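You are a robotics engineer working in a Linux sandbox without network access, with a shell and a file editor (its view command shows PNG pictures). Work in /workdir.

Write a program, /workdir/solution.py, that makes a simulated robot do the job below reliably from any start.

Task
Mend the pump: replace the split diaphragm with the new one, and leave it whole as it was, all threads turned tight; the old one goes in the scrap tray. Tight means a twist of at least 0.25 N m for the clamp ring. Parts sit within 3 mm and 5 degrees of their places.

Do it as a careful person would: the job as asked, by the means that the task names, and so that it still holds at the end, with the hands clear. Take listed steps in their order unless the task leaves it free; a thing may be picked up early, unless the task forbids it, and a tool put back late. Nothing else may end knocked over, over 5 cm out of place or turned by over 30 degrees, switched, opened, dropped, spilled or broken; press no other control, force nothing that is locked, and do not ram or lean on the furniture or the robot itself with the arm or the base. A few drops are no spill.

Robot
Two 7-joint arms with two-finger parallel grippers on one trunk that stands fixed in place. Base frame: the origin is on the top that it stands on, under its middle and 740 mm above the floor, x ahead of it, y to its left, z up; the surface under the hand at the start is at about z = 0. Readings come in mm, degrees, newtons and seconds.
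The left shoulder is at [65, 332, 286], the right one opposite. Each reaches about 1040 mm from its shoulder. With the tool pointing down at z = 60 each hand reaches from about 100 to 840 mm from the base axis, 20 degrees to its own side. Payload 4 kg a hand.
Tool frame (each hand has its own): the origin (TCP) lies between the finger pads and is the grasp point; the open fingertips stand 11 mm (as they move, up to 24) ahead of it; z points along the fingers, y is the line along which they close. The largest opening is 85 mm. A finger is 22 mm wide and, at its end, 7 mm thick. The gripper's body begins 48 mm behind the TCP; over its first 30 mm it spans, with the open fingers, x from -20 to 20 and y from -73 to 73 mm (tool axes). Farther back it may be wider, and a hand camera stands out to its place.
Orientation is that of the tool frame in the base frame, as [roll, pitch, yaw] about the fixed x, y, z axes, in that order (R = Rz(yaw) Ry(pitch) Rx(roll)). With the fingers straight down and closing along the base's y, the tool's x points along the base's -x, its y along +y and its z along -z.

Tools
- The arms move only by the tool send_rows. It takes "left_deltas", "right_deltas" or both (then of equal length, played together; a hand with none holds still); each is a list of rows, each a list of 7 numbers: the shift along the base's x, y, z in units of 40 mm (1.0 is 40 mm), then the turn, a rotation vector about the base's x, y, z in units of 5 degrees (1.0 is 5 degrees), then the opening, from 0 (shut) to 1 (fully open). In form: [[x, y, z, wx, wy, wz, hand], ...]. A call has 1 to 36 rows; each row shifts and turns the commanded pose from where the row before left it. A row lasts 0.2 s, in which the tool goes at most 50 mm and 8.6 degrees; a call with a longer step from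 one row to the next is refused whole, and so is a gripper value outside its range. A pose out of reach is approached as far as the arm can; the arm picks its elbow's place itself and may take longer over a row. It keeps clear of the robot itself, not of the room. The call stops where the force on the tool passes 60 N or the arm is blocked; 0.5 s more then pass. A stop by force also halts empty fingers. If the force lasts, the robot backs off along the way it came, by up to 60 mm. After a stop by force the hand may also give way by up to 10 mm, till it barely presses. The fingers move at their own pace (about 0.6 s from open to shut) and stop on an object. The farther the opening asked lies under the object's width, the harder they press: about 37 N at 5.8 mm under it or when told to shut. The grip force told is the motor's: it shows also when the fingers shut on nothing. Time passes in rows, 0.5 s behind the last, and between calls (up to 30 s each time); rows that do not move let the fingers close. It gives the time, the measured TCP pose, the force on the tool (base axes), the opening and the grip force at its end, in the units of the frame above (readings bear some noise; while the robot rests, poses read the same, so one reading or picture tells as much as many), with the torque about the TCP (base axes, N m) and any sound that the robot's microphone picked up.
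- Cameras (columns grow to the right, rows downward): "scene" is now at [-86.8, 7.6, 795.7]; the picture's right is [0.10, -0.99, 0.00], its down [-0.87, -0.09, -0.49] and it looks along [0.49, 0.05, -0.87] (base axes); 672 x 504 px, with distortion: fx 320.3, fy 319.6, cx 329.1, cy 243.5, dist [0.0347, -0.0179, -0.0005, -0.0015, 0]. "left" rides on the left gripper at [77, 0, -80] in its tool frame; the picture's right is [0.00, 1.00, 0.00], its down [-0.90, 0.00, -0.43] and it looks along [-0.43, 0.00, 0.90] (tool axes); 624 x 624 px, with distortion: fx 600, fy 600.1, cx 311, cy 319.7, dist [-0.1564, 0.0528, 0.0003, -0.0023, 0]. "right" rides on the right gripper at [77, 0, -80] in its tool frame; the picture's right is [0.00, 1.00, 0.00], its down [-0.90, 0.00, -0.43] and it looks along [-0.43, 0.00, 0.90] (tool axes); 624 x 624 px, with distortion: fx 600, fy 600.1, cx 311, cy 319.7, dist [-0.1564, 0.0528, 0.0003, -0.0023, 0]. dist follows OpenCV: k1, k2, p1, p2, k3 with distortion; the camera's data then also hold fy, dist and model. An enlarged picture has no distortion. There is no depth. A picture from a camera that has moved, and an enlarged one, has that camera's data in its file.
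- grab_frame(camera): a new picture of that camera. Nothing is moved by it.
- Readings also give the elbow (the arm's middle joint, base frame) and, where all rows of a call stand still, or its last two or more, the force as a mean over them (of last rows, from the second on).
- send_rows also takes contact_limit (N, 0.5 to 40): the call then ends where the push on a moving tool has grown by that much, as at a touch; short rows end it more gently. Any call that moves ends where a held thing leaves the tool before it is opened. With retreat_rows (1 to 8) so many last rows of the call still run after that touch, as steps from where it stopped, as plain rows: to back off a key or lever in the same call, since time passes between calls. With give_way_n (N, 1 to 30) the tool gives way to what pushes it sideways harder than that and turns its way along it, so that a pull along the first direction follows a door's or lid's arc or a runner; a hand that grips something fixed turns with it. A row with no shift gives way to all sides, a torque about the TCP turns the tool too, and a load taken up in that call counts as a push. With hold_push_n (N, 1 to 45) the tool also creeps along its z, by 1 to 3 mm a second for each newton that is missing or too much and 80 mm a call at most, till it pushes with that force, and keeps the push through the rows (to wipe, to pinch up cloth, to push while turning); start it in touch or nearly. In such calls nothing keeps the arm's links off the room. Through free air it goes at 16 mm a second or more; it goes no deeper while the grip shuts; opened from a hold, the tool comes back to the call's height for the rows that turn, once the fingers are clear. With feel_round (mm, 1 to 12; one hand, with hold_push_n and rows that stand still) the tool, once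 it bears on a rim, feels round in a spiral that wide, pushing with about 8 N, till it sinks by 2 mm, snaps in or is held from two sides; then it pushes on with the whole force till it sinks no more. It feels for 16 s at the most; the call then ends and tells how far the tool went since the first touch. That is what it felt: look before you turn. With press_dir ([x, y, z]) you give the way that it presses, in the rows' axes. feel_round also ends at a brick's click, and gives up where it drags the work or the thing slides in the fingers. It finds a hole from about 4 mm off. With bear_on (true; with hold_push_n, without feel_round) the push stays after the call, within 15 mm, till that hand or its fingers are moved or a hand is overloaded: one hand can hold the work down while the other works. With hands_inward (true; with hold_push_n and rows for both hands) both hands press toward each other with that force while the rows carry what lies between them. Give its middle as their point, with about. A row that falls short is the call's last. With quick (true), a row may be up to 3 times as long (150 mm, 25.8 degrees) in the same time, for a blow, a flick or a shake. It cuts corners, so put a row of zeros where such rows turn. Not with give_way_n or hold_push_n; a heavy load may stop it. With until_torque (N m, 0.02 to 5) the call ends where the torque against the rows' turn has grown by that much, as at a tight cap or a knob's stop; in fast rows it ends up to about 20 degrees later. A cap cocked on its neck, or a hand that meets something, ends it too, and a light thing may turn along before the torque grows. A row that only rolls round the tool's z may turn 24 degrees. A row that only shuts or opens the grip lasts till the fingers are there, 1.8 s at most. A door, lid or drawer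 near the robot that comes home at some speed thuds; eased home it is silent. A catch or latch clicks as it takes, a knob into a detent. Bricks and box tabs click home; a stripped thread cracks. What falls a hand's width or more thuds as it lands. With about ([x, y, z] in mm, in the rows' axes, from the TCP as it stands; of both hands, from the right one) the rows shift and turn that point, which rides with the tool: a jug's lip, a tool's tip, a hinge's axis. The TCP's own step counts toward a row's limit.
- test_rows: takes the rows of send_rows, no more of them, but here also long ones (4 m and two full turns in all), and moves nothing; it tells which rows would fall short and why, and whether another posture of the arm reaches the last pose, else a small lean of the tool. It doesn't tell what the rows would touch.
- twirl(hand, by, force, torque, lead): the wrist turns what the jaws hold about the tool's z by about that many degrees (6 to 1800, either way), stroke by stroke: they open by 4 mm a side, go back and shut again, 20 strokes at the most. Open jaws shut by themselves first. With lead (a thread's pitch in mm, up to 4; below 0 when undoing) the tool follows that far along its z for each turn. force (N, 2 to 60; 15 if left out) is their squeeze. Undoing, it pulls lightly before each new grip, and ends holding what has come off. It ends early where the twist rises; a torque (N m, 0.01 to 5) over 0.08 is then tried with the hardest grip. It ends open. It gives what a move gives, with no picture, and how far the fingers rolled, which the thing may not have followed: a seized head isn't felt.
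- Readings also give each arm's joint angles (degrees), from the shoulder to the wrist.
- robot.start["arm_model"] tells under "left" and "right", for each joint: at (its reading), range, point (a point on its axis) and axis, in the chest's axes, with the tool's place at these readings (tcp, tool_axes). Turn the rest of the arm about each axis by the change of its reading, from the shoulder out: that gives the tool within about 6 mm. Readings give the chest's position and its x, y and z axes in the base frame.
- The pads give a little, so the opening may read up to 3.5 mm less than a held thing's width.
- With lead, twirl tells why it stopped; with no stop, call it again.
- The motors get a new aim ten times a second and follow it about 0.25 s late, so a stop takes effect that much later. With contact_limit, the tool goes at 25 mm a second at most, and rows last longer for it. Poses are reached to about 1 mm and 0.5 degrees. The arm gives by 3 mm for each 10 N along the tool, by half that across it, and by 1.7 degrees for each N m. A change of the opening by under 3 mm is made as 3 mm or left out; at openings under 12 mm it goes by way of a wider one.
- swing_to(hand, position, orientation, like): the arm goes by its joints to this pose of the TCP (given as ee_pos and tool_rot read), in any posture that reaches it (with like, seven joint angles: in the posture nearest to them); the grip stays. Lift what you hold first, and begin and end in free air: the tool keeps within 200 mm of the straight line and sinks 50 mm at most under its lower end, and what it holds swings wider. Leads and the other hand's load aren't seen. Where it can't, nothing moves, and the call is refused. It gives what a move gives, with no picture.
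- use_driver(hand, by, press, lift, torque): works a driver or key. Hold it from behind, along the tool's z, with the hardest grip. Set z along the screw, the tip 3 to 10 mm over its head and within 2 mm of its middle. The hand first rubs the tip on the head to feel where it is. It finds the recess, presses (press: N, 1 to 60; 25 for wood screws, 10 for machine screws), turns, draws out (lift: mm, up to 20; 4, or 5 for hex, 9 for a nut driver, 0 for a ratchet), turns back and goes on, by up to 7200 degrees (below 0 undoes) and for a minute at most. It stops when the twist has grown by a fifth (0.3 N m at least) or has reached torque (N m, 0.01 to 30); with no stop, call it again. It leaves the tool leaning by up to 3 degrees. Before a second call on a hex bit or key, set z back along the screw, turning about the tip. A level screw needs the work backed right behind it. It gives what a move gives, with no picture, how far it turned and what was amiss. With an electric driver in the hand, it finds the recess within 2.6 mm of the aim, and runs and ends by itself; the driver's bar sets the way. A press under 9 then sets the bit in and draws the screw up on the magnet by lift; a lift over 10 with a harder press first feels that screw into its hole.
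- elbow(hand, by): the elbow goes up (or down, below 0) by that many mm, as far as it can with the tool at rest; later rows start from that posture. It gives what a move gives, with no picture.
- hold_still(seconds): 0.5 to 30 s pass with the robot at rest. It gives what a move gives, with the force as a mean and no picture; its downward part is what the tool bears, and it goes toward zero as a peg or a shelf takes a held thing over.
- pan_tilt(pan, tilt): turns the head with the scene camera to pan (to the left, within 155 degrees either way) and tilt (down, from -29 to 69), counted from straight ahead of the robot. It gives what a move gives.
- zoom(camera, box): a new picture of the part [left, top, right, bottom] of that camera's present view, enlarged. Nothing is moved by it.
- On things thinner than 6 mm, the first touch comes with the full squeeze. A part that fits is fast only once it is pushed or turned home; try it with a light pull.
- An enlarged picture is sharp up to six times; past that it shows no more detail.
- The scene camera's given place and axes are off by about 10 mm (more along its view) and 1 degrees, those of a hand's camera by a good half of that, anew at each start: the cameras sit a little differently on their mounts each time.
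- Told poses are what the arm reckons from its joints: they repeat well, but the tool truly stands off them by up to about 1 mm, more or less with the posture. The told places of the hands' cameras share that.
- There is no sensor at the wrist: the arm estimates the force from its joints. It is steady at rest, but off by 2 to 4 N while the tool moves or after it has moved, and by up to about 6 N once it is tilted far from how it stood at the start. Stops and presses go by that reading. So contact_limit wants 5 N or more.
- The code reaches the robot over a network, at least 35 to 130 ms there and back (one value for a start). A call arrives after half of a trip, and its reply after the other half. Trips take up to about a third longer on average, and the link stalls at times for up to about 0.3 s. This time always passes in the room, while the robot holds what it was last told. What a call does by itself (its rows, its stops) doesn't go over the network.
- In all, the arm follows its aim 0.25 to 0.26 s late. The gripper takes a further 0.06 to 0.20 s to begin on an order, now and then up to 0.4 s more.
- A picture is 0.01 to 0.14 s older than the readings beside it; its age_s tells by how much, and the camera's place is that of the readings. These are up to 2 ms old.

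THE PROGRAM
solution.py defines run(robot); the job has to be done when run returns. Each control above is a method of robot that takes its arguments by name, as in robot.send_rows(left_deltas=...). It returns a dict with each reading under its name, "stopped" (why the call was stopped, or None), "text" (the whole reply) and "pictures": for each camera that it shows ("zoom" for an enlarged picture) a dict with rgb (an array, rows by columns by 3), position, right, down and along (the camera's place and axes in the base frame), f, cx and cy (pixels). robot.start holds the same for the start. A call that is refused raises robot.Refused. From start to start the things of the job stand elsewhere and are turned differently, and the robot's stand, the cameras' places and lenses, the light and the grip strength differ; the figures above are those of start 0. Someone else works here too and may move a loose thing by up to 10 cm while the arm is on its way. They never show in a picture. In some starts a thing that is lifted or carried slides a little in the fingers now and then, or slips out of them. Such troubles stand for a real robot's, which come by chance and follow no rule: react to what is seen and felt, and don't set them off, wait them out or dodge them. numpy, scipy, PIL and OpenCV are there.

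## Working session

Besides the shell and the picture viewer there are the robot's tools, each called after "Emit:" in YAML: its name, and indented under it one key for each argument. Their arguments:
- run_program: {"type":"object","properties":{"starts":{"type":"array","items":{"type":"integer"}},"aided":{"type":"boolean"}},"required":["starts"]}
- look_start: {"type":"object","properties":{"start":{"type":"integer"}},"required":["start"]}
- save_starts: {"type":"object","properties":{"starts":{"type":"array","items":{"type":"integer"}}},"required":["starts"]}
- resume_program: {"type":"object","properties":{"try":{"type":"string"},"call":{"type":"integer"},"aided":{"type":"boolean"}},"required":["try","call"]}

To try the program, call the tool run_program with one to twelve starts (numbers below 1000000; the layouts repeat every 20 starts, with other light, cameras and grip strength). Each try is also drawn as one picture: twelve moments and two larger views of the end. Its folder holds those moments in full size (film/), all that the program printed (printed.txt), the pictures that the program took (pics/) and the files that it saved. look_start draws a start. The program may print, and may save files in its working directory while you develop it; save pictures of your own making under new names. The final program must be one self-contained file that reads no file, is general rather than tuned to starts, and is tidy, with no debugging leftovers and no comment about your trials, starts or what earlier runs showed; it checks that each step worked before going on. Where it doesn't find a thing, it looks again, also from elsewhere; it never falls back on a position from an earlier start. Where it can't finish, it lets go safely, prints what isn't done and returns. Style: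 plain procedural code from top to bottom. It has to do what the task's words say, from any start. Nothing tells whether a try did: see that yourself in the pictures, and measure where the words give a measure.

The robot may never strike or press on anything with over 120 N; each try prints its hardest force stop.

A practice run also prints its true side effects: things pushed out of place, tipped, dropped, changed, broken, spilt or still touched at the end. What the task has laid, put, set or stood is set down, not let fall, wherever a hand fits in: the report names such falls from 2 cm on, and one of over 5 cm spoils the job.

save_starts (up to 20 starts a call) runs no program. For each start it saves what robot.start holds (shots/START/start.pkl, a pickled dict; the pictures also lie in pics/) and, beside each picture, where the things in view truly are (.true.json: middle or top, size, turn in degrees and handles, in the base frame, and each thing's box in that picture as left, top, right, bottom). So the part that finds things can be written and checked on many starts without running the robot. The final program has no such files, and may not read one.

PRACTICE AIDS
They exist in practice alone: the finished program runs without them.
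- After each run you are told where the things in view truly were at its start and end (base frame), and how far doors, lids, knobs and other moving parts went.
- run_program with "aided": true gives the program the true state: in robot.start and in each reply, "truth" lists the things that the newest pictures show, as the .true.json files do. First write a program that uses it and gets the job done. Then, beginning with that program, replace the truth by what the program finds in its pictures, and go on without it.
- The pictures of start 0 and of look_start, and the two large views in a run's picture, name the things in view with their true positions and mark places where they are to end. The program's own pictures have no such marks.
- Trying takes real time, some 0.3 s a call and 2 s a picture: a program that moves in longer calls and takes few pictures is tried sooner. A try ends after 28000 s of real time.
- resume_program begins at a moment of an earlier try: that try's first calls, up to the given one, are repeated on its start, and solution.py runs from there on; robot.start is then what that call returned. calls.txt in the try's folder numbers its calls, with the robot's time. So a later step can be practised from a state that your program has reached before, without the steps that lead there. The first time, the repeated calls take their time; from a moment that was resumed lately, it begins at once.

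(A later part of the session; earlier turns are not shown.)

Emit:
run_program:
  starts: [13,10,0,15,3,19]
  aided: true

```text
start 13: the program ran to its end; ended at 40 s after 17 calls; force stops 0; side effects: none; picture: runs/012_start13/film.png
truly, at the start (base frame, mm): new diaphragm middle [370.0, -355.0, 10.0], turned 75.0 degrees; pump head middle [368.0, -198.0, 123.0], turned -45.0 degrees; clamp ring middle [368.0, -198.0, 101.0], turned -45.0 degrees; scrap tray inside top [198.0, 14.0, 4.0], turned -45.0 degrees; pump leaflet middle [534.0, -135.0, 133.0], turned -45.0 degrees; scrap tray middle [198.0, 14.0, 13.0], turned -45.0 degrees
truly, at the end (base frame, mm): new diaphragm middle [370.0, -355.0, 10.0], turned 75.0 degrees; pump head middle [368.0, -198.0, 123.0], turned -45.0 degrees; clamp ring middle [368.0, -198.0, 101.0], turned -45.0 degrees; scrap tray inside top [198.0, 14.0, 4.0], turned -45.0 degrees; pump leaflet middle [534.0, -135.0, 133.0], turned -45.0 degrees; scrap tray middle [198.0, 14.0, 13.0], turned -45.0 degrees
[None|-1] untwist_arm left [ 369.7  -72.3  376.8 -180.    -0. ] j [ 52.1  27.5  -0.4  57.4   0.2  95.  127.6]
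[1|-1] park left [ 318.7  239.7  390.  -147.     0. ] j [ 30.2  -5.6  10.1  96.5   0.9  89.3 126.7]
[3|-1] untwist_arm right [ 368.6 -399.2  330.1 -147.6    0.1] j [ -23.9    1.6  -11.1  100.7    0.    77.8 -134.8]
[17|6] solve_mount n=7 bolts=[3, 3, 3, 3, 2, 3, 3] [  -0.4    -2.1     8.5     0.11    0.51   -0.04  368.26 -198.26  134.94] err 0.13 truth [368.0, -198.0, 123.0] -45.0
{'middle': array([185.3,   3.7]), 'angle': 136.13921737670898, 'whole': np.True_} [ 370.3 -352.     0. ] [ 470.  -206.1  314.6] [  5.3  15.4 -21.5 117.4   7.9  48.2 -97.4]
calls 17 pics 7 clock 40.3 real 29

start 10: the program ran to its end; ended at 43 s after 17 calls; force stops 0; side effects: none; picture: runs/012_start10/film.png
truly, at the start (base frame, mm): new diaphragm middle [240.0, -89.0, 10.0], turned 113.0 degrees; pump head middle [270.0, 50.0, 123.0], turned -90.0 degrees; clamp ring middle [270.0, 50.0, 101.0], turned -90.0 degrees; scrap tray inside top [300.0, 320.0, 4.0], turned -90.0 degrees; pump leaflet middle [498.0, 152.0, 133.0], turned -83.0 degrees; scrap tray middle [300.0, 320.0, 13.0], turned -90.0 degrees
truly, at the end (base frame, mm): new diaphragm middle [240.0, -89.0, 10.0], turned 113.0 degrees; pump head middle [270.0, 50.0, 123.0], turned -90.0 degrees; clamp ring middle [270.0, 50.0, 101.0], turned -90.0 degrees; scrap tray inside top [300.0, 320.0, 4.0], turned -90.0 degrees; pump leaflet middle [498.0, 152.0, 133.0], turned -83.0 degrees; scrap tray middle [300.0, 320.0, 13.0], turned -90.0 degrees
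[None|-1] untwist_arm right [375.7 -20.8 346.4 180.    0. ] j [ 44.4  17.8   0.3  77.8  -0.1  84.4 135.9]
[1|-1] park right [ 255.9 -522.9  390.    90.     0. ] j [  5.   -9.2  41.4  97.5   6.2  89.2 126. ]
[3|-1] untwist_arm left [ 343.6  305.2  368.1 -140.7   -0. ] j [  7.2  -4.1   2.4  99.2   0.   84.7 135.8]
[17|6] solve_mount n=7 bolts=[4, 2, 2, 4, 3, 3, 3] [  1.08  -1.92   6.81  -0.35   0.28  -0.01 267.99  51.13  89.65] err 0.17 truth [270.0, 50.0, 123.0] -90.0
{'middle': array([297.4, 318.8]), 'angle': 89.93798065185547, 'whole': np.True_} [238.  -85.4   0. ] [397.8 136.5 276. ] [ 27.3  18.7 -33.  114.9  13.2  50.   76.5]
calls 17 pics 7 clock 43.3 real 31

start 0: the program ran to its end; ended at 42 s after 17 calls; force stops 0; side effects: none; picture: runs/012_start0/film.png
truly, at the start (base frame, mm): new diaphragm middle [320.0, -156.0, 10.0], turned -177.0 degrees; pump head middle [320.0, 100.0, 123.0], turned -90.0 degrees; clamp ring middle [320.0, 100.0, 101.0], turned -90.0 degrees; scrap tray inside top [350.0, 370.0, 4.0], turned -90.0 degrees; pump leaflet middle [517.0, 11.0, 133.0], turned -106.0 degrees; scrap tray middle [350.0, 370.0, 13.0], turned -90.0 degrees
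truly, at the end (base frame, mm): new diaphragm middle [320.0, -156.0, 10.0], turned -177.0 degrees; pump head middle [320.0, 100.0, 123.0], turned -90.0 degrees; clamp ring middle [320.0, 100.0, 101.0], turned -90.0 degrees; scrap tray inside top [350.0, 370.0, 4.0], turned -90.0 degrees; pump leaflet middle [517.0, 11.0, 133.0], turned -106.0 degrees; scrap tray middle [350.0, 370.0, 13.0], turned -90.0 degrees
[None|-1] untwist_arm right [376.   -3.3 300.6 180.1  -0.1] j [ 44.7  20.6  -1.5  82.1   0.4  77.2 133.9]
[1|-1] park right [ 255.9 -522.9  390.    88.5    0. ] j [  3.   -8.7  40.5  97.3   5.5  89.3 125.8]
[3|-1] untwist_arm left [ 321.7  328.4  399.  -136.1   -0.1] j [  2.6  -7.3   2.2  96.3   0.1  90.9 135.7]
[17|6] solve_mount n=7 bolts=[4, 2, 2, 3, 3, 3, 3] [ -1.05  -1.19  -0.63  -0.2   -0.02  -0.08 319.79 101.52  89.78] err 0.09 truth [320.0, 100.0, 123.0] -90.0
{'middle': array([350.1, 373.2]), 'angle': 90.28379780054092, 'whole': np.True_} [ 318.2 -151.7    0. ] [425.5  37.6 254.1] [ 16.3  18.  -31.5 115.4  12.5  49.8  76.9]
calls 17 pics 7 clock 42.2 real 30

start 15: the program ran to its end; ended at 35 s after 15 calls; force stops 0; side effects: none; picture: runs/012_start15/film.png
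truly, at the start (base frame, mm): new diaphragm middle [266.0, -322.0, 10.0], turned 105.0 degrees; pump head middle [368.0, -269.0, 123.0], turned -45.0 degrees; clamp ring middle [368.0, -269.0, 101.0], turned -45.0 degrees; scrap tray inside top [198.0, -57.0, 4.0], turned -45.0 degrees; pump leaflet middle [535.0, -168.0, 133.0], turned -58.0 degrees
truly, at the end (base frame, mm): new diaphragm middle [266.0, -322.0, 10.0], turned 105.0 degrees; pump head middle [368.0, -269.0, 123.0], turned -45.0 degrees; clamp ring middle [368.0, -269.0, 101.0], turned -45.0 degrees; scrap tray inside top [198.0, -57.0, 4.0], turned -45.0 degrees; pump leaflet middle [535.0, -168.0, 133.0], turned -58.0 degrees; scrap tray middle [198.0, -57.0, 13.0], turned -45.0 degrees
[None|-1] untwist_arm left [ 543.   -16.8  331.  -179.9   -0. ] j [ 35.6  42.3   0.   39.7   0.   98.  144.3]
[1|-1] park left [ 309.7  217.9  390.  -160.     0. ] j [ 25.6  -5.6   1.6  96.5   0.1  89.  135.9]
[1|-1] untwist_arm right [ 409.  -585.7  335.9 -180.    -0. ] j [ -21.3   16.9   21.    81.8   -6.    82.3 -137.7]
[15|6] solve_mount n=7 bolts=[3, 2, 3, 3, 3, 3, 3] [   1.17   -3.45   -4.5    -0.06   -0.15   -0.44  368.1  -269.09  135.17] err 0.13 truth [368.0, -269.0, 123.0] -45.0
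{'middle': array([215.1, -74.1]), 'angle': 135.0006103515625, 'whole': np.True_} [ 268.1 -323.1    0. ] [ 460.2 -230.4  302. ] [ 18.3  11.5   8.4 121.4  -2.3  47.  -86.5]
calls 15 pics 7 clock 34.9 real 24

start 3: the program ran to its end; ended at 37 s after 17 calls; force stops 0; side effects: none; picture: runs/012_start3/film.png
truly, at the start (base frame, mm): new diaphragm middle [142.0, -170.0, 10.0], turned 120.0 degrees; pump head middle [270.0, -150.0, 123.0], turned -90.0 degrees; clamp ring middle [270.0, -150.0, 101.0], turned -90.0 degrees; scrap tray inside top [300.0, 120.0, 4.0], turned -90.0 degrees; pump leaflet middle [500.0, -229.0, 133.0], turned -98.0 degrees; scrap tray middle [300.0, 120.0, 13.0], turned -90.0 degrees
truly, at the end (base frame, mm): new diaphragm middle [142.0, -170.0, 10.0], turned 120.0 degrees; pump head middle [270.0, -150.0, 123.0], turned -90.0 degrees; clamp ring middle [270.0, -150.0, 101.0], turned -90.0 degrees; scrap tray inside top [300.0, 120.0, 4.0], turned -90.0 degrees; pump leaflet middle [500.0, -229.0, 133.0], turned -98.0 degrees; scrap tray middle [300.0, 120.0, 13.0], turned -90.0 degrees
[2|-1] untwist_arm right [ 398.2 -483.5  411.7 -159.5   -0.1] j [ -23.1    7.8    1.5   78.8    0.    93.3 -134.8]
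[3|-1] park right [ 255.9 -522.9  390.  -180.     0. ] j [ -32.7   -5.7   10.9   96.5    0.9   89.3 -136.4]
[3|-1] untwist_arm left [ 459.9   -6.9  379.  -180.     0. ] j [ 32.4  31.1 -16.1  52.5   8.3  97.4 134.8]
[17|6] solve_mount n=5 bolts=[3, 3, 3, 2, 3] [   8.52   -1.37   -5.01   -0.12   -0.15   -0.15  269.17 -150.4    89.74] err 0.09 truth [270.0, -150.0, 123.0] -90.0
{'middle': array([311. , 120.3]), 'angle': 88.96430969238281, 'whole': np.True_} [ 143.5 -169.5    0. ] [ 411.1 -207.9  262. ] [ 56.7  37.7 -17.8  79.9  12.2  64.1  81.2]
calls 17 pics 7 clock 37.0 real 27

start 19: the program ran to its end; ended at 40 s after 17 calls; force stops 0; side effects: none; picture: runs/012_start19/film.png
truly, at the start (base frame, mm): new diaphragm middle [336.0, -155.0, 10.0], turned -42.0 degrees; pump head middle [220.0, -100.0, 123.0], turned -90.0 degrees; clamp ring middle [220.0, -100.0, 101.0], turned -90.0 degrees; scrap tray inside top [250.0, 170.0, 4.0], turned -90.0 degrees; pump leaflet middle [500.0, 18.0, 133.0], turned -92.0 degrees
truly, at the end (base frame, mm): new diaphragm middle [336.0, -155.0, 10.0], turned -42.0 degrees; pump head middle [220.0, -100.0, 123.0], turned -90.0 degrees; clamp ring middle [220.0, -100.0, 101.0], turned -90.0 degrees; scrap tray inside top [250.0, 170.0, 4.0], turned -90.0 degrees; pump leaflet middle [500.0, 18.0, 133.0], turned -92.0 degrees; scrap tray middle [250.0, 170.0, 13.0], turned -90.0 degrees
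[2|-1] untwist_arm right [ 342.6 -307.9  357.8  140.2    0. ] j [  7.6  -4.1   3.2 101.1   0.1  82.9 135.9]
[3|-1] park right [ 255.9 -522.9  390.    90.     0. ] j [-13.   -7.   27.4  96.9   3.3  89.3 129.8]
[3|-1] untwist_arm left [ 543.2   27.8  353.8 -179.9   -0. ] j [ 27.1  38.6 -12.8  43.4   8.1  98.5 143.9]
[17|6] solve_mount n=7 bolts=[4, 3, 3, 4, 2, 3, 3] [  0.77  -3.67 -10.69  -0.17   0.05   0.66 220.94 -99.39  90.09] err 0.09 truth [220.0, -100.0, 123.0] -90.0
{'middle': array([268.3, 164.5]), 'angle': 89.5666275024414, 'whole': np.True_} [ 334.6 -154.7    0. ] [432.3  -1.4 268.1] [ 55.6  30.  -20.3  94.5  11.8  57.5  80.3]
calls 17 pics 7 clock 39.8 real 27
```

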